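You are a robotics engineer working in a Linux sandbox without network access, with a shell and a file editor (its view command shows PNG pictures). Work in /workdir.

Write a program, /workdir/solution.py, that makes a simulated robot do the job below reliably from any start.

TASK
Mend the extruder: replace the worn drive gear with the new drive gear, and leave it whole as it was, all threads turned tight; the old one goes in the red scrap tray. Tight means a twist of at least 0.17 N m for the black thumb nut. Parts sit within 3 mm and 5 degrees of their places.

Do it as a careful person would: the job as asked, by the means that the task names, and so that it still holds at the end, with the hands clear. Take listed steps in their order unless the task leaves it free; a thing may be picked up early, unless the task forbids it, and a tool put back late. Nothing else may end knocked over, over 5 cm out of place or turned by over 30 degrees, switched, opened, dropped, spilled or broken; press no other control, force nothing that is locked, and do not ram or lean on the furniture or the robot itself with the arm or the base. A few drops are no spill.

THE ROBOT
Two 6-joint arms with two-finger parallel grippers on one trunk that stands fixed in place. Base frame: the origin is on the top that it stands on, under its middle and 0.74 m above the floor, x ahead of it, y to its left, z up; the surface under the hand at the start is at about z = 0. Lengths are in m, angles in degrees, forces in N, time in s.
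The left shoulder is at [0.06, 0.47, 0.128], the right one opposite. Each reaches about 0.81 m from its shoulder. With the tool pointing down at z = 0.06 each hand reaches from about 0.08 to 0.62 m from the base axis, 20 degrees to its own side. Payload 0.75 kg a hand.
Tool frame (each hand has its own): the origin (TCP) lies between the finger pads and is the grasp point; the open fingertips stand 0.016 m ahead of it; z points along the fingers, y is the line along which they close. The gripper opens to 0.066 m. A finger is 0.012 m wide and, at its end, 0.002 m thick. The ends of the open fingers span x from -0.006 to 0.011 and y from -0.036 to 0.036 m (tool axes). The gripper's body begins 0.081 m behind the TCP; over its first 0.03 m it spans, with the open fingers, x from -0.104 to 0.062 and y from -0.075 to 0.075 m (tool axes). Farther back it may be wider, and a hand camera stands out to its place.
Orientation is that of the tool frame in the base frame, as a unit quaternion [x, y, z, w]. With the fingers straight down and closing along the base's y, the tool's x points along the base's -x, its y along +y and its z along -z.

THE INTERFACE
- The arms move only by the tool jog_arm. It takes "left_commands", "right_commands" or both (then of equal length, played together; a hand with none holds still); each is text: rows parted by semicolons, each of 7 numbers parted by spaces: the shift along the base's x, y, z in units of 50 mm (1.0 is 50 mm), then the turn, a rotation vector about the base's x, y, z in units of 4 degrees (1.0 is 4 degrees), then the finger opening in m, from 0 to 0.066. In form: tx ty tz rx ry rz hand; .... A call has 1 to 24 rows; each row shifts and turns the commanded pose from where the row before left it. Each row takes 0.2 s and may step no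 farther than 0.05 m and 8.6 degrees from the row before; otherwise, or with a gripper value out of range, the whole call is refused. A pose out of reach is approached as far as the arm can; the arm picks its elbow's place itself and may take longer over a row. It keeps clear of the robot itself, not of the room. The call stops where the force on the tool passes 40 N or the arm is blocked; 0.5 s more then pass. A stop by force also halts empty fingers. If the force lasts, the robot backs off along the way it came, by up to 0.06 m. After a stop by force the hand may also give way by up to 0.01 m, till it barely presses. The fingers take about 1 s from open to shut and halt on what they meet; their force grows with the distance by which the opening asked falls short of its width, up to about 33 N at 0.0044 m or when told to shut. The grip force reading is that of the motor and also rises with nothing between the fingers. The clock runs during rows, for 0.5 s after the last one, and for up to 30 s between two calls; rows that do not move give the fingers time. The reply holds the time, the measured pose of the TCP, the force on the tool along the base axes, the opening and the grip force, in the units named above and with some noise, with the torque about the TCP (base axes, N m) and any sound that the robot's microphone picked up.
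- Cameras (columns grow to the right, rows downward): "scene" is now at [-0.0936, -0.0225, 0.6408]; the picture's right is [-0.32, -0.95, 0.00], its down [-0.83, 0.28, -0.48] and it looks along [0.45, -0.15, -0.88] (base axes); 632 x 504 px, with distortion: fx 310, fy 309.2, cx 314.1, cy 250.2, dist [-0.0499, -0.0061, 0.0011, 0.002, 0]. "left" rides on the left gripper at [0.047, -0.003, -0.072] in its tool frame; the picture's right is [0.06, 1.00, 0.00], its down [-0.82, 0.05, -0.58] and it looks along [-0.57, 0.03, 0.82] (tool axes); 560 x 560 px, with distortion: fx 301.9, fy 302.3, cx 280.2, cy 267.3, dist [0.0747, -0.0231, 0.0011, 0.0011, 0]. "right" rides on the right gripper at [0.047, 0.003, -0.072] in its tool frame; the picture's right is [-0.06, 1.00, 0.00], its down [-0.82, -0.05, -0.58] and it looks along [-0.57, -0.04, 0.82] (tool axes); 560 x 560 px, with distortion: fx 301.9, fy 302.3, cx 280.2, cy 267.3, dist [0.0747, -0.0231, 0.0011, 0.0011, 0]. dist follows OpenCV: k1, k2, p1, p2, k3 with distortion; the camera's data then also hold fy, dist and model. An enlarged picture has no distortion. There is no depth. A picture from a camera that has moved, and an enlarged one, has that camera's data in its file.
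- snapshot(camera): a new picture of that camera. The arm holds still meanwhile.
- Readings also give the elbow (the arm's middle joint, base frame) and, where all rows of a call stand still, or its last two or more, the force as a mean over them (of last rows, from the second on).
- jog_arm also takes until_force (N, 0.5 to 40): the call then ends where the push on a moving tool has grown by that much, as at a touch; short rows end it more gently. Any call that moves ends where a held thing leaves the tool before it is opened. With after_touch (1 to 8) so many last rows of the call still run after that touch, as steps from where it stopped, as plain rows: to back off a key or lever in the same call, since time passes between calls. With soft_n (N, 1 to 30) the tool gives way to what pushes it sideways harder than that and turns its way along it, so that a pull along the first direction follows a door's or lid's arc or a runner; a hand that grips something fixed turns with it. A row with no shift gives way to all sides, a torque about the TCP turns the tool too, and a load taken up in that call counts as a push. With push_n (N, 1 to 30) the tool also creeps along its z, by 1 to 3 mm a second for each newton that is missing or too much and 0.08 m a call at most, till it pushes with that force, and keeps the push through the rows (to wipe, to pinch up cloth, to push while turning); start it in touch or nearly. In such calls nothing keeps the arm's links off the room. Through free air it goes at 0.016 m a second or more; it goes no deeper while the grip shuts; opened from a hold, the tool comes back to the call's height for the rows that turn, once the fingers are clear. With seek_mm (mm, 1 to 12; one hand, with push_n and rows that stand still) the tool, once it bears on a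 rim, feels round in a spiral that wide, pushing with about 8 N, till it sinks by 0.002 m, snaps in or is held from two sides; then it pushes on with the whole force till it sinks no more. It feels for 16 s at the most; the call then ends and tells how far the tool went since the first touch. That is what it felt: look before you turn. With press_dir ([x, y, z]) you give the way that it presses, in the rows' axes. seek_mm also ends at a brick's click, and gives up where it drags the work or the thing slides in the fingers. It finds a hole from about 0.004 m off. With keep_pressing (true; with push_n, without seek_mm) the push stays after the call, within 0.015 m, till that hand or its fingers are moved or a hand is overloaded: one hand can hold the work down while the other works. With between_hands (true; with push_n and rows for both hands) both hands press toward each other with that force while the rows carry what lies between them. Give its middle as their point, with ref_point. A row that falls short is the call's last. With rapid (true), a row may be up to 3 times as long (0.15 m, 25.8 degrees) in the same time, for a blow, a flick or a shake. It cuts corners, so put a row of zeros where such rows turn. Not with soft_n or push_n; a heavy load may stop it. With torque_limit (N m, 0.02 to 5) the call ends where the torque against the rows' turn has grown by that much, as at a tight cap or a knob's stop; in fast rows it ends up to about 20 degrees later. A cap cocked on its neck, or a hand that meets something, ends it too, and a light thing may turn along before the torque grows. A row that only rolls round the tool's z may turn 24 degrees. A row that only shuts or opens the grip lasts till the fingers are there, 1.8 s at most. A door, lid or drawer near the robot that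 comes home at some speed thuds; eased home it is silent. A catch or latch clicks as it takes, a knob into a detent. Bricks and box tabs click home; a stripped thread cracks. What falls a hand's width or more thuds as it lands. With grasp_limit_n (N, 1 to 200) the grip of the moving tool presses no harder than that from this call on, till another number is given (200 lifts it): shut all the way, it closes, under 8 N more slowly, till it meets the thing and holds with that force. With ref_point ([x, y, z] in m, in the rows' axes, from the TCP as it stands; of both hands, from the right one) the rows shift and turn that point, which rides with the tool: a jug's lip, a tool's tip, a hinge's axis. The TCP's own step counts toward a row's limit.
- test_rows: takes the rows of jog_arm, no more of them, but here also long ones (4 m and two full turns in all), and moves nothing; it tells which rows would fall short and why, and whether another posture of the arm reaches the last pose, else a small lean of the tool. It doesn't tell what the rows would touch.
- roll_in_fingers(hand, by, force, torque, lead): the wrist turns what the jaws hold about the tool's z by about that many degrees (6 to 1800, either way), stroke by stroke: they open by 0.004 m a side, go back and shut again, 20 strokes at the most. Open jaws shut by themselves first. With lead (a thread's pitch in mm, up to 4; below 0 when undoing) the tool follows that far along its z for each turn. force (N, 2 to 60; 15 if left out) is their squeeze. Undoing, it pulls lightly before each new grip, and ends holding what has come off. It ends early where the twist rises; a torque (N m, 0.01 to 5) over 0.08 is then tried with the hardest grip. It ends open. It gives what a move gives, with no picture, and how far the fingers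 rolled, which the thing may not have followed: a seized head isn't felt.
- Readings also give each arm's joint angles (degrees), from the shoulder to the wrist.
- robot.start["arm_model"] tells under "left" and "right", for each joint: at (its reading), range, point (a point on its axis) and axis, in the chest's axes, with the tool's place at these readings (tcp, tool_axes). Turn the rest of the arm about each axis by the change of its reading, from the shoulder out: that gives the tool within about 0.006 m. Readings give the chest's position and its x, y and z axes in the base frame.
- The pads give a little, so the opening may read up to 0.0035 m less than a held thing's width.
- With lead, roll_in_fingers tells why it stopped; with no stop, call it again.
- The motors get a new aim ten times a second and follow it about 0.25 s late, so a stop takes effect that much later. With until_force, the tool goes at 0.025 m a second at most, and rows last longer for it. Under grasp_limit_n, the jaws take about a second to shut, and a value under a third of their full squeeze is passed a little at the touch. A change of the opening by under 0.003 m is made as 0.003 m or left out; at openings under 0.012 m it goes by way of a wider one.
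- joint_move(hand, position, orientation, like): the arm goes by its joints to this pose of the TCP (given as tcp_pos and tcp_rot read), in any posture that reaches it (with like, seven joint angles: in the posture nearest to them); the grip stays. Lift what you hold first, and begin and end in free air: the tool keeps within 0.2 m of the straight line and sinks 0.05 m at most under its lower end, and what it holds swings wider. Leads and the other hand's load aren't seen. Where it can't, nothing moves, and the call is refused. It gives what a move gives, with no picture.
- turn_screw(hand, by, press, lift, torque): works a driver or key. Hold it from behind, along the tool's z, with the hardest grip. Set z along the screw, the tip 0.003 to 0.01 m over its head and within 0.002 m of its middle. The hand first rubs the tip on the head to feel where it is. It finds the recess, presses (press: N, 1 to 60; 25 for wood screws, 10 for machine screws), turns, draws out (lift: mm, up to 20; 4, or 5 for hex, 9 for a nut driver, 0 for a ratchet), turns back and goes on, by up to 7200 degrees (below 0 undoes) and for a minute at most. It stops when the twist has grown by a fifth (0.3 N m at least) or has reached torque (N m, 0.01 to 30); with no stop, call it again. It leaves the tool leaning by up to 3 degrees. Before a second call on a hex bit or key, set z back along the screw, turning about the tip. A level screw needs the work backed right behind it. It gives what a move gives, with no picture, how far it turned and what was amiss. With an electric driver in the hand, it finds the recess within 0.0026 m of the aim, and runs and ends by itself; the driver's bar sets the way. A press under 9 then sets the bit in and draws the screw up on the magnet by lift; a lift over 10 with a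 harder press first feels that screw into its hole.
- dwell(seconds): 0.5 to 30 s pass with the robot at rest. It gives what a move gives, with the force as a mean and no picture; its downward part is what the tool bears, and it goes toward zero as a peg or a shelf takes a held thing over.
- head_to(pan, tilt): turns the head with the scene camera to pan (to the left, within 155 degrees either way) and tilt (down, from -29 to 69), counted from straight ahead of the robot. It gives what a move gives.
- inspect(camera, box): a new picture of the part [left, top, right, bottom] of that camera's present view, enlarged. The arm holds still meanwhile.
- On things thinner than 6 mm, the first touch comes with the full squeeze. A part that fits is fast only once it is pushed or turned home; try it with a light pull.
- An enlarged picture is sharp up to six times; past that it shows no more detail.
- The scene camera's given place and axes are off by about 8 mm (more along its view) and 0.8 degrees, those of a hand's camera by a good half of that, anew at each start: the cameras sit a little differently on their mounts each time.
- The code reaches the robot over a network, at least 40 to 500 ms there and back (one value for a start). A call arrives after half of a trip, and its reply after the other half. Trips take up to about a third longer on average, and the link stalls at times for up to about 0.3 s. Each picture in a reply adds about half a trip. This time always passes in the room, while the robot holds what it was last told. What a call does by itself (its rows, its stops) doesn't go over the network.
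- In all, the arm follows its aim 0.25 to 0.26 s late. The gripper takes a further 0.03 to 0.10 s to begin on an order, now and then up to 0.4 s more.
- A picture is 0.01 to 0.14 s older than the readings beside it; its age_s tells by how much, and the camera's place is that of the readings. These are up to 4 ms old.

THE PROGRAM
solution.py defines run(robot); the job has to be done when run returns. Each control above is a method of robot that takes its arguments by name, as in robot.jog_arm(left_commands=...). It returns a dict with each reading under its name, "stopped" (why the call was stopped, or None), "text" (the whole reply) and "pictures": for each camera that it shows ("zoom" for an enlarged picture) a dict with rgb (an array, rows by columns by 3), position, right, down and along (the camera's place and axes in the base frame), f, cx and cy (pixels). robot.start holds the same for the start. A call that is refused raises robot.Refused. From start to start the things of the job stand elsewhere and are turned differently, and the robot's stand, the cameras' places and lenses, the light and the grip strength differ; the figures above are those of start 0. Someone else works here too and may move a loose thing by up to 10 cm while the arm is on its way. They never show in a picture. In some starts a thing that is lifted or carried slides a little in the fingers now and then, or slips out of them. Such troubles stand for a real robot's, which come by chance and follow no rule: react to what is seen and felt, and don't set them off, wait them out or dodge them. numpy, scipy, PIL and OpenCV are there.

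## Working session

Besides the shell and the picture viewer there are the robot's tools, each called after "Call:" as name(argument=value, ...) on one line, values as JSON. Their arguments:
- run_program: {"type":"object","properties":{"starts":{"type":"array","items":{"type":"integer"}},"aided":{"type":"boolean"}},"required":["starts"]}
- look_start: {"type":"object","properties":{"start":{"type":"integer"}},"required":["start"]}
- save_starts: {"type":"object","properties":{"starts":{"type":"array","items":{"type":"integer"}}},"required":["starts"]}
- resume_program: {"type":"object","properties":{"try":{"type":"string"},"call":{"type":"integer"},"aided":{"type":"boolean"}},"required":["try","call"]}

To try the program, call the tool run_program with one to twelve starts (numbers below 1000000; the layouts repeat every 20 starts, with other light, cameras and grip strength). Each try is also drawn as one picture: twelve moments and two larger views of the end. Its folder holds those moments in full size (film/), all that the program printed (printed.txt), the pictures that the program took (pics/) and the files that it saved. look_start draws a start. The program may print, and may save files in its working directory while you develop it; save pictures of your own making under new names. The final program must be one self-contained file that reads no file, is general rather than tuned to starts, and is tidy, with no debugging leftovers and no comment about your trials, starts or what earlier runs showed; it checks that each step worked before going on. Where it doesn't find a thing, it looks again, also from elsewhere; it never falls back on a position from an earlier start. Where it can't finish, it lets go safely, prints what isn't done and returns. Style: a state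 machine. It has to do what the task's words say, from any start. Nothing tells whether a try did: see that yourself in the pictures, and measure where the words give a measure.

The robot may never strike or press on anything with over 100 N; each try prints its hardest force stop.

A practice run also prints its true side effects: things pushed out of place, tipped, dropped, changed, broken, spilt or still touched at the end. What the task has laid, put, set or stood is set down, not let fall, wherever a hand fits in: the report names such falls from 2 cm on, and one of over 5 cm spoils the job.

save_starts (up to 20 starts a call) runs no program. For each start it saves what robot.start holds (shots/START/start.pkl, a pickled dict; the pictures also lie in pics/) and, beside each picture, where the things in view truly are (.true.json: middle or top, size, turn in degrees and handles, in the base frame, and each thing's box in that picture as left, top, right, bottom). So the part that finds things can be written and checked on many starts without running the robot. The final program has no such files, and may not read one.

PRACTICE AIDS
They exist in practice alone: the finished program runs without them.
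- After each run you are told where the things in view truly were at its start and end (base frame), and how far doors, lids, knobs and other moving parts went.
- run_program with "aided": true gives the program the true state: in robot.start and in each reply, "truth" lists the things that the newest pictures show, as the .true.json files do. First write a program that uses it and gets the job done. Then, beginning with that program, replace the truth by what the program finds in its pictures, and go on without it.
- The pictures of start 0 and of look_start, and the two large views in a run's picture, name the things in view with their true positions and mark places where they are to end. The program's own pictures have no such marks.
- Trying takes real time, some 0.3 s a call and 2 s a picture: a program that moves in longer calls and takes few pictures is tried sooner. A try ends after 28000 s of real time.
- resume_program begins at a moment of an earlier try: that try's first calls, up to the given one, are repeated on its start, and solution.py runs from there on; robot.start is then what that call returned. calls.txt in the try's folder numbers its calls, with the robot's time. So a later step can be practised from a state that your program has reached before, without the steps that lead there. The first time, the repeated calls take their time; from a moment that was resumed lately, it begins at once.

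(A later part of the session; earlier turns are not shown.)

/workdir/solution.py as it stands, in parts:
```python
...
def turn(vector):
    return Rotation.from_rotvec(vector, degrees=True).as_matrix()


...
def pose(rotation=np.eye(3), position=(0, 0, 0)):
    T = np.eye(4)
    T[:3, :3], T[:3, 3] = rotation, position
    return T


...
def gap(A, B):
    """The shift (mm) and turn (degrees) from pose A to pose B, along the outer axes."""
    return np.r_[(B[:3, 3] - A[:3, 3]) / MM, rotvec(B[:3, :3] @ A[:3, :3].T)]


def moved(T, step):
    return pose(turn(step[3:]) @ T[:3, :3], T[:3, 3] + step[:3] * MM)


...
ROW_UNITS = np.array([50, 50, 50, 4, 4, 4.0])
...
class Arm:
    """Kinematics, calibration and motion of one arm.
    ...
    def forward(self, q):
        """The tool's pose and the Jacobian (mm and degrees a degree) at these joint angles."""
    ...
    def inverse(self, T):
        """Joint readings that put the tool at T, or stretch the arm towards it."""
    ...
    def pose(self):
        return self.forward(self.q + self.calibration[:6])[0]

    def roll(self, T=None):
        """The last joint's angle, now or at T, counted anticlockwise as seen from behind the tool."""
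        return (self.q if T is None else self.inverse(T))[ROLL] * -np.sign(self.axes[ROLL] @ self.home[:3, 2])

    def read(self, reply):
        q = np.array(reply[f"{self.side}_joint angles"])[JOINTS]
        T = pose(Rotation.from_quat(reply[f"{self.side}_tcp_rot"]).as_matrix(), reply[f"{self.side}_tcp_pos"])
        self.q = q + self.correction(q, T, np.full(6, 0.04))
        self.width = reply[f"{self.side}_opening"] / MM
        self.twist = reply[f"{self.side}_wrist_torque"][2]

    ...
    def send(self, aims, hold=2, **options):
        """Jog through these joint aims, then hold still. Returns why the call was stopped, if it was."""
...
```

Call:
run_program(starts=[1], aided=true)

```text
start 1: the program ran to its end; ended at 358 s after 164 calls; force stops 0; side effects: ex cover is still touched; picture: runs/030_start1/film.png
truly, at the start (base frame, m): extruder middle [0.238, 0.0, 0.051], turned -96.0 degrees; new drive gear middle [0.234, 0.17, 0.016], turned -86.0 degrees; extruder cover middle [0.238, 0.0, 0.084], turned -96.0 degrees; black thumb nut middle [0.236, -0.024, 0.096], turned -96.0 degrees; scrap top [0.24, -0.185, 0.004], turned -105.0 degrees; extruder leaflet middle [0.476, -0.073, 0.133], turned -90.0 degrees; red scrap tray middle [0.24, -0.185, 0.013], turned -105.0 degrees; blue parts tray middle [0.234, 0.17, 0.006], turned -86.0 degrees; teal refill coil middle [0.45, 0.42, 0.018], turned -172.0 degrees
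truly, at the end (base frame, m): extruder middle [0.235, -0.017, 0.051], turned -99.0 degrees; new drive gear middle [0.234, 0.17, 0.016], turned -86.0 degrees; extruder cover middle [0.235, -0.017, 0.111], turned -100.0 degrees; black thumb nut middle [0.098, -0.155, 0.007], turned 126.0 degrees; worn drive gear middle [0.235, -0.017, 0.068], turned -99.0 degrees; scrap top [0.24, -0.185, 0.004], turned -105.0 degrees; red scrap tray middle [0.24, -0.185, 0.013], turned -105.0 degrees; blue parts tray middle [0.234, 0.17, 0.006], turned -86.0 degrees; extruder leaflet middle [0.476, -0.073, 0.133], turned -90.0 degrees; teal refill coil middle [0.45, 0.42, 0.018], turned -172.0 degrees
0 survey
4 unscrew_nut
138 lift_cover
lift_cover: the cover does not lift off
not done, from this step on: survey
calls 164 pics 20 cpu 7
```

```bash
cd /workdir; grep -E " mv | grip|shut|settle|==" runs/030_start1/log.txt | cut -c1-190
```

```text
   0     0 == survey
   1     4      mv 1 want [-21.82 -41.51  64.    -0.08 -23.21] got [-22.26 -42.84  63.57   0.33 -22.59] lead [ 0.43  0.34  0.23 -0.41 -0.62] lag [0.41 0.08 1.15 0.3 ]
   2     6      mv 1 want [-19.52 -26.    34.64  -0.16  -9.29] got [-19.48 -26.94  33.73   0.11  -8.65] lead [-0.04 -0.07  0.71 -0.28 -0.64] lag [0.08 0.47 1.15 0.3 ]
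   4     6 == unscrew_nut
   5    13      mv 1 want [ 40.06  49.05 -56.54  -0.3    8.69] got [ 39.5   49.1  -55.72   0.3    8.5 ] lead [ 0.47  0.04 -0.35 -0.74 -0.1 ] lag [0.09 0.26 1.15 0.3 ]
   8    19      mv 1 want [ -3.25 -16.73  34.03   3.14 -35.92] got [ -2.26 -15.99  34.21   1.3  -35.41] lead [-0.74 -0.66  0.07  1.51 -0.84] lag [-0.59 -0.09  1.15  0.3 ]
  10    21      mv 1 want [ 0.   -0.   -1.38  0.03  1.89] got [ 0.3  -0.02 -1.41 -1.08  2.01] lead [-0.42 -0.56 -0.36  1.21 -0.72] lag [-0.59 -0.08  1.15  0.33]
  11    26      mv 1 want [ -1.37  -2.93   6.82   3.01 -10.39] got [ -1.68  -3.1    7.32   4.66 -10.79] lead [ 0.13  0.73 -0.25 -1.32 -0.25] lag [-0.53 -0.2   1.15  0.27]
  13    27      mv 1 want [-0.01 -0.   -1.43 -0.04  2.09] got [-0.3   0.02 -1.2   0.71  1.8 ] lead [ 0.05 -0.56 -0.7  -0.65 -0.29] lag [-0.52 -0.24  1.15  0.27]
  14    32      mv 1 want [  0.69  15.46 -27.58  -2.53  31.6 ] got [  0.43  16.2  -28.74  -2.31  33.27] lead [ 0.06 -1.26  0.92 -0.24 -2.2 ] lag [-0.68 -0.11  1.16  0.26]
  16    37      mv 1 want [ 0.18  4.58 -6.88 -0.03  6.21] got [-0.16  4.21 -5.87  0.71  5.  ] lead [ 0.29 -0.31 -1.11 -0.8   0.12] lag [-0.73 -0.26  1.16  0.26]
  18    40      mv 1 want [-0.4  -3.86  7.93 -0.74 -3.35] got [-0.72 -3.5   8.47 -0.19 -4.01] lead [ 0.36  0.08 -0.54 -0.8  -0.14] lag [-0.92 -0.39  0.84  0.27]
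  20    46      mv 1 want [ 0.16 -0.72  3.72 -0.51 -3.33] got [ 0.7  -0.88  3.35 -1.91 -2.58] lead [-0.31 -1.59  0.26  1.02 -1.39] lag [-0.76 -0.37  0.69  0.28]
  22    48      mv 1 want [-0.61  0.    1.67  1.46 -2.36] got [ 0.02  0.    0.83 -0.1  -1.48] lead [-0.69 -0.76  0.75  1.45 -1.68] lag [-0.82 -0.24  0.7   0.28]
  23    50      mv 1 want [-0.63  0.    0.84  1.55 -0.88] got [-0.14 -0.    0.31  0.5  -0.3 ] lead [-0.64 -0.82  0.58  1.2  -1.51] lag [-0.86 -0.17  0.7   0.28]
  24    51      mv 1 want [-0.48  0.    0.53  1.05 -0.58] got [-0.02 -0.01  0.05  0.03 -0.02] lead [-0.69 -0.85  0.59  1.31 -1.57] lag [-0.88 -0.12  0.7   0.29]
  25    52      mv 1 want [-0.46  0.    0.49  1.02 -0.57] got [-0.06  0.01  0.02  0.27 -0.  ] lead [-0.7  -0.89  0.64  1.17 -1.65] lag [-0.9  -0.07  0.7   0.29]
  26    53      mv 1 want [-0.4   0.    0.47  0.75 -0.56] got [-0.01  0.01  0.01 -0.01  0.  ] lead [-0.74 -0.91  0.67  1.26 -1.71] lag [-0.92 -0.03  0.7   0.29]
  27    55      mv 1 want [-0.39  0.    0.45  0.76 -0.55] got [-0.1  -0.03  0.08  0.01 -0.09] lead [-0.69 -0.89  0.63  1.33 -1.66] lag [-0.93 -0.    0.7   0.29]
  28    56      mv 1 want [-0.3   0.    0.42  0.75 -0.52] got [-0.13  0.03  0.21  0.29 -0.41] lead [-0.58 -0.96  0.49  1.11 -1.36] lag [-0.94  0.02  0.7   0.29]
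  28    56    settle [-0.34 -0.34 -0.88]
  29    57  grip 23.80 0 [ 2.13  0.   21.23] [236.36  -0.61   0.89 -95.05   0.07] ([0.238, 0.0, 0.051], -96.0, 0)
  31    67      mv 0 want [ 0.37  0.37 -0.76 -0.26  0.91] got [ 0.13  1.02 -1.89  0.2   2.8 ] lead [-0.19 -2.29  1.44  0.22 -3.14] lag [-0.94  0.02  0.7   0.29]
  34    79      mv 1 want [-0.33 -0.97  0.6   0.32 -0.54] got [-0.11 -0.87  0.46 -0.11 -0.57] lead [-0.38 -1.75  0.45  1.12 -1.23] lag [-0.97  0.05  0.71  0.29]
  36    81      mv 1 want [-0.25 -0.    1.22  0.43 -0.89] got [ 0.   -0.02  0.87 -0.   -0.82] lead [-0.69 -0.95  0.68  1.16 -1.31] lag [-0.99  0.1   0.71  0.29]
  37    82      mv 1 want [-0.25 -0.    0.38  0.43 -0.11] got [-0.01  0.01  0.02 -0.    0.01] lead [-0.71 -1.    0.75  1.2  -1.35] lag [-1.01  0.15  0.71  0.29]
  38    84      mv 1 want [-0.24 -0.    0.34  0.44 -0.11] got [-0.1  -0.    0.02  0.21  0.  ] lead [-0.64 -1.    0.77  1.02 -1.33] lag [-1.02  0.19  0.71  0.29]
  39    85      mv 1 want [-0.14 -0.    0.33  0.22 -0.12] got [-0.16 -0.04  0.17  0.    0.01] lead [-0.49 -0.98  0.65  1.03 -1.35] lag [-1.02  0.2   0.71  0.29]
  40    86      mv 1 want [ 0.02 -0.    0.22  0.22 -0.2 ] got [ 0.   -0.03  0.05  0.   -0.02] lead [-0.37 -0.99  0.67  1.04 -1.4 ] lag [-1.02  0.21  0.71  0.29]
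  41    87      mv 1 want [ 0.02 -0.    0.22  0.22 -0.24] got [ 0.02 -0.02  0.02 -0.03 -0.02] lead [-0.39 -1.    0.7   1.09 -1.46] lag [-1.03  0.23  0.72  0.29]
  42    89      mv 1 want [-0.   -0.    0.23  0.25 -0.26] got [ 0.01 -0.01  0.    0.    0.01] lead [-0.4  -1.02  0.75  1.1  -1.52] lag [-1.03  0.24  0.72  0.29]
  43    90      mv 1 want [-0.01 -0.    0.25  0.24 -0.29] got [0.   0.   0.02 0.   0.01] lead [-0.41 -1.03  0.76  1.12 -1.57] lag [-1.03  0.25  0.72  0.3 ]
  43    90    settle [-0.65  0.2  -1.16]
  44    91  grip 23.00 0.60 [ 2.85  0.   21.22] [235.83  -2.39   0.73 -94.84   0.07] ([0.238, -0.002, 0.051], -96.0, 0)
  46   102      mv 0 want [ 0.2   0.01 -0.18  0.29  0.23] got [-0.15  0.29 -0.7   1.    1.6 ] lead [-0.05 -2.03  1.06  0.18 -2.65] lag [-1.03  0.25  0.72  0.3 ]
  49   114      mv 1 want [ 0.02 -0.64  0.39 -0.7  -0.91] got [ 0.06 -0.82  0.48 -0.84 -0.9 ] lead [-0.3  -1.58  0.45  1.03 -1.3 ] lag [-0.95  0.24  0.71  0.3 ]
  51   116      mv 1 want [-0.1  -0.    1.35  0.21 -1.09] got [-0.02 -0.01  0.91 -0.   -0.8 ] lead [-0.61 -0.94  0.97  1.11 -1.59] lag [-0.96  0.28  0.71  0.3 ]
  52   117      mv 1 want [-0.08 -0.    0.45  0.21 -0.31] got [ 0.02 -0.04  0.12 -0.07 -0.1 ] lead [-0.63 -0.92  0.91  1.19 -1.52] lag [-0.97  0.31  0.72  0.3 ]
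  53   118      mv 1 want [-0.1  -0.    0.4   0.28 -0.3 ] got [-0.13 -0.01  0.06  0.27 -0.04] lead [-0.51 -0.96  0.95  0.93 -1.57] lag [-0.98  0.34  0.72  0.3 ]
  54   119      mv 1 want [ 0.02 -0.    0.35  0.01 -0.27] got [ 0.01 -0.01  0.07  0.   -0.04] lead [-0.25 -0.97  0.92  0.93 -1.55] lag [-0.98  0.36  0.72  0.3 ]
  55   121      mv 1 want [ 0.01 -0.    0.29  0.01 -0.24] got [ 0.   -0.02  0.06  0.   -0.02] lead [-0.39 -0.96  0.9   0.92 -1.54] lag [-0.99  0.38  0.72  0.3 ]
  56   122      mv 1 want [ 0.01 -0.    0.27  0.   -0.25] got [-0.01 -0.    0.02 -0.    0.01] lead [-0.38 -0.99  0.92  0.93 -1.6 ] lag [-0.99  0.39  0.72  0.3 ]
  57   123      mv 1 want [ 0.02 -0.    0.25  0.01 -0.27] got [ 0.   -0.02  0.07  0.   -0.02] lead [-0.38 -0.97  0.87  0.92 -1.6 ] lag [-0.99  0.4   0.72  0.3 ]
  57   123    settle [-0.13  0.08 -1.06]
  58   124  grip 23.80 1.43 [ 2.47  0.   21.45] [235.12  -5.12   0.79 -95.29   0.13] ([0.237, -0.005, 0.051], -96.0, 0)
  60   135      mv 0 want [ 0.26 -0.1  -0.    0.06  0.02] got [-0.05  0.21 -0.52  0.77  1.4 ] lead [-0.21 -2.02  1.21  0.21 -2.74] lag [-0.99  0.4   0.72  0.3 ]
  63   147      mv 1 want [ 0.09 -0.54 -0.01 -0.81 -0.64] got [ 0.19 -0.62  0.01 -0.9  -0.38] lead [-0.36 -1.63  0.68  1.01 -1.63] lag [-0.93  0.37  0.72  0.3 ]
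  65   149      mv 1 want [-0.06 -0.    1.29  0.05 -1.18] got [ 0.02 -0.02  0.48 -0.1  -0.49] lead [-0.63 -0.91  1.48  1.07 -2.1 ] lag [-0.95  0.43  0.72  0.3 ]
  66   150      mv 1 want [-0.08 -0.    0.84  0.15 -0.73] got [-0.    0.02  0.02 -0.   -0.  ] lead [-0.63 -0.98  1.56  1.08 -2.16] lag [-0.97  0.49  0.72  0.3 ]
  67   151      mv 1 want [-0.08 -0.    0.79  0.15 -0.69] got [ 0.   -0.02  0.07  0.   -0.02] lead [-0.63 -0.96  1.51  1.09 -2.13] lag [-0.99  0.54  0.72  0.3 ]
  68   152      mv 1 want [-0.08 -0.    0.75  0.15 -0.7 ] got [-0.02 -0.01  0.05 -0.01  0.05] lead [-0.61 -0.97  1.53  1.1  -2.24] lag [-1.    0.57  0.73  0.3 ]
  69   154      mv 1 want [-0.06 -0.    0.72  0.15 -0.78] got [-0.   -0.01  0.05 -0.   -0.06] lead [-0.61 -0.99  1.54  1.11 -2.25] lag [-1.    0.61  0.73  0.3 ]
  70   155      mv 1 want [-0.05 -0.    0.68  0.15 -0.73] got [-0.   -0.    0.06 -0.   -0.03] lead [-0.61 -1.    1.53  1.12 -2.26] lag [-1.01  0.63  0.73  0.3 ]
  71   156      mv 1 want [-0.05 -0.    0.62  0.16 -0.7 ] got [ 0.01  0.02 -0.    0.   -0.1 ] lead [-0.62 -1.03  1.56  1.13 -2.19] lag [-1.02  0.67  0.73  0.3 ]
  72   158      mv 1 want [-0.06 -0.    0.59  0.15 -0.55] got [ 0.   -0.01  0.07  0.   -0.02] lead [-0.62 -1.01  1.49  1.13 -2.15] lag [-1.02  0.7   0.73  0.3 ]
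  72   158    settle [-0.28 -0.55 -2.69]
  73   159  grip 23.80 2.24 [ 1.91  0.   22.81] [234.24  -7.82   0.79 -95.79   0.13] ([0.236, -0.007, 0.051], -97.0, 0)
  75   169      mv 0 want [ 0.15 -0.17  0.11  0.16 -0.12] got [-0.26 -0.02 -0.13  0.93  0.98] lead [-0.15 -1.17  0.94  0.22 -2.74] lag [-1.02  0.7   0.73  0.3 ]
  78   181      mv 1 want [ 0.23 -0.43  0.1  -0.97 -0.61] got [ 0.29 -0.5   0.37 -1.02 -0.61] lead [-0.36 -1.68  0.72  1.04 -1.64] lag [-1.07  0.65  0.73  0.3 ]
  80   183      mv 1 want [-0.12 -0.    0.99  0.05 -0.91] got [-0.08 -0.01  0.92  0.01 -0.88] lead [-0.62 -1.06  1.02  1.04 -1.69] lag [-1.07  0.66  0.73  0.3 ]
  80   183    settle [ 0.07 -0.42 -0.45]
  81   184  grip 23.40 3.04 [ 2.32  0.   20.83] [234.66 -10.55   0.95 -97.72   0.07] ([0.236, -0.01, 0.051], -99.0, 0)
  83   195      mv 0 want [ 0.16 -0.13  0.04  0.24 -0.03] got [-0.32  0.22 -0.55  1.18  1.13] lead [-0.09 -1.42  1.25  0.05 -2.82] lag [-1.07  0.66  0.73  0.3 ]
  86   207      mv 1 want [ 0.28 -0.77  0.24 -1.15 -0.45] got [ 0.28 -0.72  0.09 -1.19 -0.19] lead [-0.33 -1.85  1.1   1.04 -1.93] lag [-1.05  0.65  0.73  0.3 ]
  88   209      mv 1 want [-0.05 -0.    1.26  0.04 -1.28] got [ 0.   -0.01  0.89 -0.02 -0.91] lead [-0.63 -1.04  1.33  1.06 -2.05] lag [-1.05  0.68  0.74  0.3 ]
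  89   210      mv 1 want [-0.05 -0.    0.38  0.06 -0.38] got [-0.   -0.03  0.09 -0.   -0.09] lead [-0.63 -1.03  1.27  1.06 -1.99] lag [-1.06  0.7   0.74  0.3 ]
  90   211      mv 1 want [-0.05 -0.    0.34  0.06 -0.34] got [-0.01 -0.02  0.05 -0.01 -0.01] lead [-0.62 -1.04  1.29  1.06 -2.05] lag [-1.06  0.71  0.74  0.3 ]
  91   213      mv 1 want [-0.04 -0.    0.33  0.07 -0.38] got [-0.05  0.    0.01  0.02  0.01] lead [-0.57 -1.07  1.33  1.04 -2.12] lag [-1.07  0.72  0.74  0.3 ]
  92   214      mv 1 want [ 0.01 -0.    0.31  0.05 -0.38] got [ 0.   -0.02  0.04 -0.   -0.03] lead [-0.45 -1.04  1.29  1.05 -2.11] lag [-1.07  0.73  0.74  0.3 ]
  93   215      mv 1 want [ 0.   -0.    0.31  0.05 -0.39] got [0. 0. 0. 0. 0.] lead [-0.45 -1.07  1.34  1.05 -2.17] lag [-1.07  0.74  0.74  0.3 ]
  94   216      mv 1 want [ 0.   -0.    0.31  0.05 -0.39] got [ 0.01 -0.    0.    0.    0.  ] lead [-0.46 -1.07  1.34  1.04 -2.2 ] lag [-1.07  0.75  0.74  0.3 ]
  95   218      mv 1 want [-0.01  0.    0.3   0.05 -0.4 ] got [-0.01  0.   -0.   -0.01 -0.  ] lead [-0.45 -1.08  1.36  1.05 -2.22] lag [-1.08  0.76  0.74  0.3 ]
  95   218    settle [-0.2   0.03 -1.56]
  96   219  grip 23.40 3.97 [ 2.26  0.   21.95] [234.5  -12.27   0.83 -97.89   0.09] ([0.236, -0.012, 0.051], -99.0, 0)
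  98   229      mv 0 want [ 0.26 -0.02 -0.13  0.02  0.17] got [-0.21  0.18 -0.55  0.92  1.27] lead [-0.1  -2.02  1.48  0.1  -2.94] lag [-1.08  0.76  0.74  0.3 ]
  99   231      mv 0 want [-0.   -0.   -0.78 -0.    1.  ] got [-0.25  0.82 -1.36  0.59  1.63] lead [-0.2  -1.89  1.04  0.41 -2.48] lag [-1.08  0.76  0.74  0.3 ]
 102   243      mv 1 want [ 0.44 -1.29  1.63 -1.45 -2.14] got [ 0.34 -1.31  1.73 -1.47 -2.28] lead [-0.22 -1.79  0.97  1.02 -1.71] lag [-1.1   0.76  0.74  0.3 ]
 104   245      mv 1 want [ 0.07 -0.    1.14  0.03 -0.73] got [ 0.04 -0.02  0.61  0.06 -0.19] lead [-0.26 -1.08  1.58  0.98 -2.37] lag [-1.11  0.79  0.74  0.3 ]
 105   246      mv 1 want [ 0.04 -0.    0.55 -0.03 -0.57] got [ 0.01 -0.02  0.06 -0.01 -0.23] lead [-0.27 -1.09  1.58  0.98 -2.21] lag [-1.12  0.84  0.74  0.3 ]
 106   247      mv 1 want [ 0.03 -0.    0.52 -0.03 -0.38] got [ 0.   -0.02  0.1   0.   -0.13] lead [-0.27 -1.1   1.56  0.98 -2.11] lag [-1.14  0.88  0.74  0.3 ]
 107   248      mv 1 want [ 0.02 -0.    0.45 -0.03 -0.29] got [ 0.04 -0.    0.16  0.02 -0.15] lead [-0.31 -1.14  1.47  0.96 -2.  ] lag [-1.14  0.91  0.75  0.3 ]
 108   250      mv 1 want [-0.02 -0.    0.29 -0.04 -0.14] got [-0.01 -0.02  0.05  0.   -0.02] lead [-0.43 -1.13  1.46  0.96 -1.98] lag [-1.15  0.94  0.75  0.3 ]
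 109   251      mv 1 want [-0.01 -0.    0.27 -0.05 -0.15] got [ 0.    0.01  0.03 -0.    0.01] lead [-0.44 -1.16  1.48  0.96 -2.02] lag [-1.15  0.96  0.75  0.3 ]
 109   251    settle [ 0.03 -0.63 -1.16]
 110   252  grip 23.80 4.88 [ 1.74  0.   21.35] [233.79 -15.15   0.6  -98.34   0.23] ([0.235, -0.014, 0.051], -99.0, 0)
 112   263      mv 0 want [ 0.25 -0.07 -0.05 -0.09  0.07] got [-0.23  0.13 -0.38  0.8   1.21] lead [-0.07 -2.1   1.59  0.11 -3.  ] lag [-1.15  0.96  0.75  0.3 ]
 113   264      mv 0 want [-0.   -0.   -0.78 -0.    1.  ] got [-0.28  0.74 -1.2   0.69  1.63] lead [-0.14 -1.89  1.09  0.3  -2.49] lag [-1.15  0.96  0.75  0.3 ]
 116   277      mv 1 want [ 0.49 -1.23  1.48 -1.54 -1.93] got [ 0.29 -1.09  1.15 -1.37 -1.74] lead [-0.09 -2.04  1.6   0.84 -2.06] lag [-1.13  1.01  0.75  0.3 ]
 118   279      mv 1 want [ 0.14 -0.    1.22 -0.15 -0.62] got [ 0.14 -0.03  0.67 -0.01 -0.15] lead [-0.26 -1.1   1.86  0.86 -2.34] lag [-1.15  1.06  0.75  0.3 ]
 119   280      mv 1 want [ 0.   -0.    0.59 -0.14 -0.53] got [ 0.01 -0.02  0.05  0.01 -0.03] lead [-0.4  -1.13  1.9   0.85 -2.37] lag [-1.16  1.1   0.75  0.3 ]
 120   281      mv 1 want [-0.01 -0.    0.57 -0.14 -0.53] got [ 0.02  0.    0.01 -0.02  0.02] lead [-0.42 -1.17  1.95  0.86 -2.44] lag [-1.17  1.13  0.75  0.3 ]
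 121   282      mv 1 want [-0.03 -0.    0.55 -0.12 -0.53] got [-0.    0.    0.01 -0.    0.01] lead [-0.55 -1.18  1.97  0.85 -2.46] lag [-1.18  1.17  0.75  0.3 ]
 122   284      mv 1 want [-0.03 -0.    0.53 -0.12 -0.53] got [-0.04  0.01  0.23  0.01 -0.29] lead [-0.51 -1.2   1.77  0.84 -2.19] lag [-1.19  1.19  0.75  0.3 ]
 123   285      mv 1 want [ 0.02 -0.    0.28 -0.12 -0.22] got [ 0.   -0.02  0.07  0.   -0.02] lead [-0.38 -1.17  1.7   0.83 -2.16] lag [-1.19  1.2   0.75  0.3 ]
 123   285    settle [ 0.14 -0.48 -1.17]
 124   286  grip 23.80 5.82 [ 2.04  0.   21.61] [233.15 -18.01   0.85 -98.5    0.32] ([0.235, -0.017, 0.051], -99.0, 0)
 126   296      mv 0 want [ 0.12 -0.   -0.16  0.27  0.21] got [-0.46 -0.46 -0.86  1.2   1.18] lead [ 0.05 -0.73  1.91  0.02 -2.93] lag [-1.19  1.2   0.75  0.3 ]
 127   297      mv 0 want [-0.   -0.   -0.77 -0.    0.98] got [-0.36  0.04 -1.7   0.63  1.69] lead [-0.04 -1.23  1.83  0.32 -2.67] lag [-1.19  1.2   0.75  0.3 ]
 128   299      mv 0 want [ 0.36 -0.    0.09 -0.63  0.33] got [-0.02 -0.01 -0.14 -0.    0.97] lead [ 0.12 -1.18  1.74  0.31 -2.6 ] lag [-1.19  1.2   0.75  0.3 ]
 130   300      mv 1 want [-0.   -0.   -1.94 -0.01  2.34] got [-0.32  0.06 -3.26  0.69  3.34] lead [-0.07 -1.26  2.22  0.25 -2.97] lag [-1.19  1.4   0.76  0.22]
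 131   304      mv 1 want [ 15.2  -18.33  49.76  -1.7  -32.02] got [ 14.65 -19.22  49.8   -1.   -30.7 ] lead [ 0.17  0.46  1.57  0.19 -3.33] lag [-0.23  1.11  0.79  0.2 ]
 133   306      mv 1 want [ 0.88  2.67  0.69 -1.33 -3.65] got [ 0.44  2.56  0.5  -0.61 -2.93] lead [ 0.27  0.67  1.49  0.02 -3.42] lag [-0.11  1.12  0.79  0.2 ]
 134   308      mv 0 want [ 0.44  0.    0.58 -0.71 -1.41] got [ 0.05  0.07  0.32 -0.07 -0.97] lead [ 0.3  -0.19  1.58 -0.03 -3.35] lag [-0.11  1.12  0.79  0.2 ]
 135   309      mv 0 want [ 0.39  0.41  0.06 -0.64 -0.31] got [-0.1   0.39  0.03  0.1  -0.03] lead [ 0.4   0.7   1.34 -0.13 -3.19] lag [-0.11  1.12  0.79  0.2 ]
 136   310      mv 0 want [ 0.49  0.    0.58 -0.75 -1.33] got [-0.03 -0.    0.23  0.2  -0.79] lead [ 0.43 -0.11  1.67 -0.32 -3.45] lag [-0.11  1.12  0.79  0.2 ]
 138   314      mv 1 want [-0.   -3.19 -1.82 -0.06  5.01] got [-0.29 -2.83 -1.92  0.38  4.96] lead [ 0.07 -1.26  1.02  0.18 -2.86] lag [-0.3   1.16  0.82  0.19]
 138   314 == lift_cover
 139   317      mv 1 want [ -0.    -8.69 -10.77  -0.2   19.46] got [ -0.23  -7.86 -11.39   0.39  19.25] lead [ 0.04 -1.95  1.58 -0.04 -2.67] lag [-0.85  1.53  0.84  0.17]
 141   326      mv 1 want [-12.73  31.05 -43.41  -1.73  11.36] got [-13.09  30.7  -42.97  -0.78   9.8 ] lead [ 0.19 -0.5   1.09 -0.55 -1.1 ] lag [-0.87  1.8   0.84  0.18]
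 143   328      mv 1 want [ 0.25 -0.86  2.21 -1.01  0.34] got [-0.08 -0.06  2.52 -0.29 -0.1 ] lead [ 0.25 -0.84  1.66 -0.65 -1.5 ] lag [-0.86  1.75  0.84  0.18]
 145   331      mv 1 want [ 0.26  0.27  6.81 -0.57 -8.69] got [-0.12 -0.04  7.63  0.09 -9.05] lead [ 0.38  0.28  1.11 -0.78 -1.47] lag [-0.83  1.47  0.84  0.17]
 146   332      mv 1 want [ 0.39  0.   -0.32 -0.66 -0.25] got [ 0.2  -0.02  0.05 -0.09 -0.64] lead [ 0.38 -0.81  0.93 -0.81 -1.4 ] lag [-0.8   1.41  0.84  0.17]
 147   334      mv 1 want [ 0.19  0.   -0.34 -0.57  0.36] got [ 0.   -0.01  0.01 -0.01 -0.09] lead [ 0.39 -0.79  0.88 -0.9  -1.28] lag [-0.78  1.36  0.84  0.17]
 148   335      mv 1 want [ 0.18  0.   -0.34 -0.56  0.43] got [ 0.    0.01 -0.01  0.   -0.01] lead [ 0.4  -0.78  0.86 -0.98 -1.22] lag [-0.76  1.32  0.84  0.17]
 149   336      mv 1 want [ 0.18  0.   -0.34 -0.56  0.45] got [ 0.01 -0.02 -0.01 -0.   -0.01] lead [ 0.41 -0.74  0.83 -1.05 -1.14] lag [-0.74  1.29  0.84  0.16]
 150   337      mv 1 want [ 0.17  0.   -0.3  -0.55  0.42] got [-0.01 -0.   -0.02 -0.01 -0.01] lead [ 0.44 -0.74  0.85 -1.11 -1.11] lag [-0.73  1.27  0.84  0.16]
 151   339      mv 1 want [ 0.19  0.   -0.28 -0.55  0.44] got [-0.01  0.01 -0.05 -0.    0.04] lead [ 0.46 -0.74  0.88 -1.16 -1.1 ] lag [-0.72  1.26  0.84  0.16]
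 151   339    settle [ 0.12 -0.18  1.15]
 152   340  shut cover 29.20 [-6.13  0.   16.94] [ 66.05  26.27  78.64   4.42  76.55 -11.5 ]
 153   342      mv 0 want [-0.   -0.45 -1.04 -0.    1.49] got [-0.15 -0.06 -0.38  0.07  0.7 ] lead [ 0.3  -1.95  0.43 -0.75 -0.66] lag [-0.72  1.26  0.84  0.16]
 154   343      mv 0 want [ 0.15 -0.5  -0.95 -0.08  1.19] got [ 0.01 -0.05 -0.37  0.01  0.49] lead [ 0.42 -2.02  0.51 -0.76 -0.75] lag [-0.72  1.26  0.84  0.16]
 155   345      mv 0 want [ 0.14 -0.56 -0.86 -0.09  1.08] got [ 0.02 -0.   -0.78  0.01  0.99] lead [ 0.4  -2.12  1.02 -0.77 -1.36] lag [-0.72  1.26  0.84  0.16]
 156   346      mv 0 want [ 0.12 -0.73 -0.57 -0.1   0.76] got [ 0.   -0.03 -0.38 -0.01  0.59] lead [ 0.4  -2.26  0.91 -0.77 -1.28] lag [-0.72  1.26  0.84  0.16]
 157   348      mv 0 want [ 0.12 -0.79 -0.47 -0.1   0.54] got [-0.05 -0.17 -0.25  0.08  0.3 ] lead [ 0.45 -2.19  0.87 -0.85 -1.21] lag [-0.72  1.26  0.84  0.16]
 158   349      mv 0 want [ 0.17 -0.73 -0.56 -0.18  0.69] got [ 0.03 -0.06 -0.31  0.01  0.37] lead [ 0.42 -2.23  0.84 -0.87 -1.14] lag [-0.72  1.26  0.84  0.16]
 159   350      mv 0 want [ 0.14 -0.75 -0.53 -0.19  0.68] got [-0.01 -0.05 -0.32 -0.    0.43] lead [ 0.42 -2.27  0.89 -0.86 -1.2 ] lag [-0.72  1.26  0.84  0.16]
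 160   352      mv 0 want [ 0.14 -0.79 -0.48 -0.19  0.6 ] got [-0.01 -0.15 -0.14  0.    0.29] lead [ 0.43 -2.2   0.76 -0.86 -1.15] lag [-0.72  1.26  0.84  0.16]
 161   353      mv 0 want [ 0.15 -0.71 -0.6  -0.19  0.64] got [-0.   -0.01 -0.51 -0.01  0.4 ] lead [ 0.43 -2.26  1.   -0.85 -1.21] lag [-0.72  1.26  0.84  0.16]
 162   355      mv 0 want [ 0.15 -0.8  -0.46 -0.18  0.71] got [ 0.   -0.08 -0.28  0.01  0.41] lead [ 0.43 -2.28  0.92 -0.86 -1.15] lag [-0.72  1.26  0.84  0.16]
 163   356      mv 0 want [ 0.15 -0.78 -0.43 -0.19  0.61] got [-0.01 -0.01 -0.32  0.01  0.38] lead [ 0.44 -2.33  0.99 -0.87 -1.21] lag [-0.72  1.26  0.84  0.16]
 164   358      mv 0 want [ 0.16 -0.77 -0.1  -0.2   0.24] got [ 0.01 -0.04 -0.07 -0.02 -0.  ] lead [ 0.43 -2.29  1.06 -0.86 -1.21] lag [-0.72  1.26  0.84  0.16]
```

```bash
cd /workdir; cat > tmp/exp_roll.py <<'E'

import pickle
np.set_printoptions(precision=2, suppress=True, linewidth=170)
def run(robot):
    a=Arm(robot,'right');D=[]
    C=[pose(turn([0,180,0]),a.command[:3,3])]
    def rows(step,n,tag):
        r=robot.jog_arm(right_commands=';'.join([' '.join('%.5f'%v for v in (*(np.array(step)/n/ROW_UNITS),.066))]*n+['0 0 0 0 0 0 0.066']*2))
        a.read(r);C[0]=moved(C[0],np.array(step,float))
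        g=gap(C[0],a.forward(a.q)[0]);D.append((tag,C[0].copy(),a.q.copy()))
        print(tag,'miss',g,'lead',a.inverse(C[0])-a.q,'roll %.0f'%a.q[5],r['stopped'] or '')
    def sweep(tag):
        for k in range(3): rows([0,0,0,0,0,40],5,tag)
        for k in range(6): rows([0,0,0,0,0,-40],5,tag)
        for k in range(3): rows([0,0,0,0,0,40],5,tag)
    rows([0,0,0,0,0,0],1,'start')
    rows([0,0,0,0,0,-50*np.sign(a.q[5])*np.sign(a.roll()*a.q[5])],6,'centre')
    sweep('A');sweep('B')
    rows([-90,-150,-60,0,0,0],8,'move');rows([0,0,-10,0,0,0],3,'down');sweep('C')
    for k in range(4):
        rows([0,0,0,25,0,0],4,'lean');rows([60,0,30,0,0,0],4,'out');rows([0,0,0,-25,0,0],4,'unlean');rows([-60,0,-30,0,0,0],4,'back')
    sweep('D')
    for k in range(6):
        a.opening=0;a.send([],hold=1);a.opening=.066;a.send([],hold=3);rows([0,0,10,0,0,0],2,'up');rows([0,0,-10,0,0,0],2,'dn')
    for k in range(4):
        rows([0,0,0,0,0,140],18,'big');rows([0,0,0,0,0,-140],18,'big');rows([0,0,0,0,0,-140],18,'big');rows([0,0,0,0,0,140],18,'big')
    pickle.dump(D,open('roll.pkl','wb'))
E
cat src/[a-d]_*.py tmp/exp_roll.py > solution.py; python3 -c "import solution"
```

```text
(no output)
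```

Call:
run_program(starts=[1], aided=true)

```text
start 1: the program ran to its end; ended at 252 s after 108 calls; force stops 0; side effects: none; picture: runs/031_start1/film.png
truly, at the start (base frame, m): extruder middle [0.238, 0.0, 0.051], turned -96.0 degrees; new drive gear middle [0.234, 0.17, 0.016], turned -86.0 degrees; extruder cover middle [0.238, 0.0, 0.084], turned -96.0 degrees; black thumb nut middle [0.236, -0.024, 0.096], turned -96.0 degrees; scrap top [0.24, -0.185, 0.004], turned -105.0 degrees; extruder leaflet middle [0.476, -0.073, 0.133], turned -90.0 degrees; red scrap tray middle [0.24, -0.185, 0.013], turned -105.0 degrees; blue parts tray middle [0.234, 0.17, 0.006], turned -86.0 degrees; teal refill coil middle [0.45, 0.42, 0.018], turned -172.0 degrees
truly, at the end (base frame, m): extruder middle [0.238, 0.0, 0.051], turned -96.0 degrees; new drive gear middle [0.234, 0.17, 0.016], turned -86.0 degrees; extruder cover middle [0.238, 0.0, 0.084], turned -96.0 degrees; black thumb nut middle [0.236, -0.024, 0.096], turned -96.0 degrees; scrap top [0.24, -0.185, 0.004], turned -105.0 degrees; red scrap tray middle [0.24, -0.185, 0.013], turned -105.0 degrees; blue parts tray middle [0.234, 0.17, 0.006], turned -86.0 degrees; extruder leaflet middle [0.476, -0.073, 0.133], turned -90.0 degrees; teal refill coil middle [0.45, 0.42, 0.018], turned -172.0 degrees
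-1.05  0.69] roll -8 
dn miss [ 0.07 -1.38  5.2  -0.04  0.67 -0.03] lead [ 0.64  0.03  0.99 -0.42 -1.54  0.69] roll -8 
up miss [-1.8  -2.4   0.35 -0.56  1.24 -0.19] lead [ 0.52 -0.3   0.28 -0.43 -1.27  0.4 ] roll -7 
dn miss [-0.36 -1.06  6.39 -0.01  0.63 -0.19] lead [ 0.51  0.13  1.15 -0.43 -1.74  0.4 ] roll -7 
up miss [-1.28 -1.69  0.69 -0.36  0.98  0.  ] lead [ 0.45 -0.23  0.3  -0.4  -1.03  0.51] roll -7 
dn miss [-0.96 -0.89  5.65 -0.01  0.6   0.08] lead [ 0.35  0.18  0.97 -0.41 -1.59  0.5 ] roll -7 
up miss [-2.   -2.13  0.42 -0.5   1.09 -0.02] lead [ 0.37 -0.2   0.22 -0.37 -1.16  0.42] roll -7 
dn miss [-0.64 -0.73  5.49 -0.01  0.5   0.03] lead [ 0.31  0.16  0.95 -0.34 -1.48  0.41] roll -7 
up miss [-1.97 -2.04 -0.75 -0.37  1.1  -0.02] lead [ 0.46 -0.2  -0.   -0.48 -0.86  0.52] roll -7 
dn miss [-0.19 -0.46  6.18  0.19  0.48 -0.03] lead [ 0.46  0.18  1.06 -0.47 -1.47  0.52] roll -7 
big miss [-1.39 -1.28  4.68 -0.79  0.47  0.02] lead [-0.24 -0.03  0.93  0.25 -1.79 -0.27] roll -147 
big miss [-0.57 -1.59  4.61 -0.18  0.78  0.48] lead [ 0.55 -0.    0.9  -0.4  -1.59  1.1 ] roll -8 
big miss [-0.57 -1.06  3.59 -0.51  0.25  0.11] lead [-0.07  0.02  0.68  0.2  -1.23  0.  ] roll 133 
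big miss [-0.72 -0.88  3.52 -0.12  0.52 -0.32] lead [ 0.27  0.05  0.65 -0.28 -1.16  0.01] roll -7 
big miss [-2.08 -1.61  4.4  -0.89  0.55 -0.09] lead [-0.32  0.02  0.84  0.28 -1.87 -0.47] roll -146 
big miss [-0.03 -1.4   4.35 -0.07  0.7   0.59] lead [ 0.63 -0.02  0.86 -0.43 -1.4   1.3 ] roll -8 
big miss [-0.65 -1.13  3.83 -0.63  0.22  0.14] lead [-0.17  0.01  0.74  0.31 -1.34 -0.09] roll 133 
big miss [-0.51 -1.09  3.52 -0.11  0.53 -0.5 ] lead [ 0.36  0.05  0.65 -0.28 -1.16 -0.09] roll -7 
big miss [-1.34 -1.75  3.77 -0.76  0.59  0.02] lead [-0.06 -0.06  0.77  0.15 -1.67 -0.07] roll -147 
big miss [-0.63 -1.47  3.93 -0.21  0.68  0.31] lead [ 0.44  0.    0.76 -0.31 -1.41  0.81] roll -8 
big miss [-0.81 -0.79  3.68 -0.53  0.27  0.13] lead [-0.17  0.    0.72  0.21 -1.28 -0.09] roll 133 
big miss [-1.4  -1.26  3.18 -0.28  0.8  -0.06] lead [ 0.29 -0.04  0.64 -0.35 -1.39  0.3 ] roll -7 
big miss [-1.91 -1.64  3.73 -0.75  0.6  -0.19] lead [-0.16  0.02  0.71  0.13 -1.67 -0.37] roll -146 
big miss [-0.69 -1.52  3.88 -0.33  0.67  0.32] lead [ 0.34 -0.03  0.78 -0.21 -1.46  0.7 ] roll -8 
big miss [-0.86 -1.    3.83 -0.57  0.29  0.4 ] lead [-0.15  0.02  0.73  0.22 -1.35  0.21] roll 133 
big miss [-0.58 -1.01  3.67 -0.01  0.6  -0.11] lead [ 0.44  0.06  0.67 -0.41 -1.18  0.41] roll -7
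```

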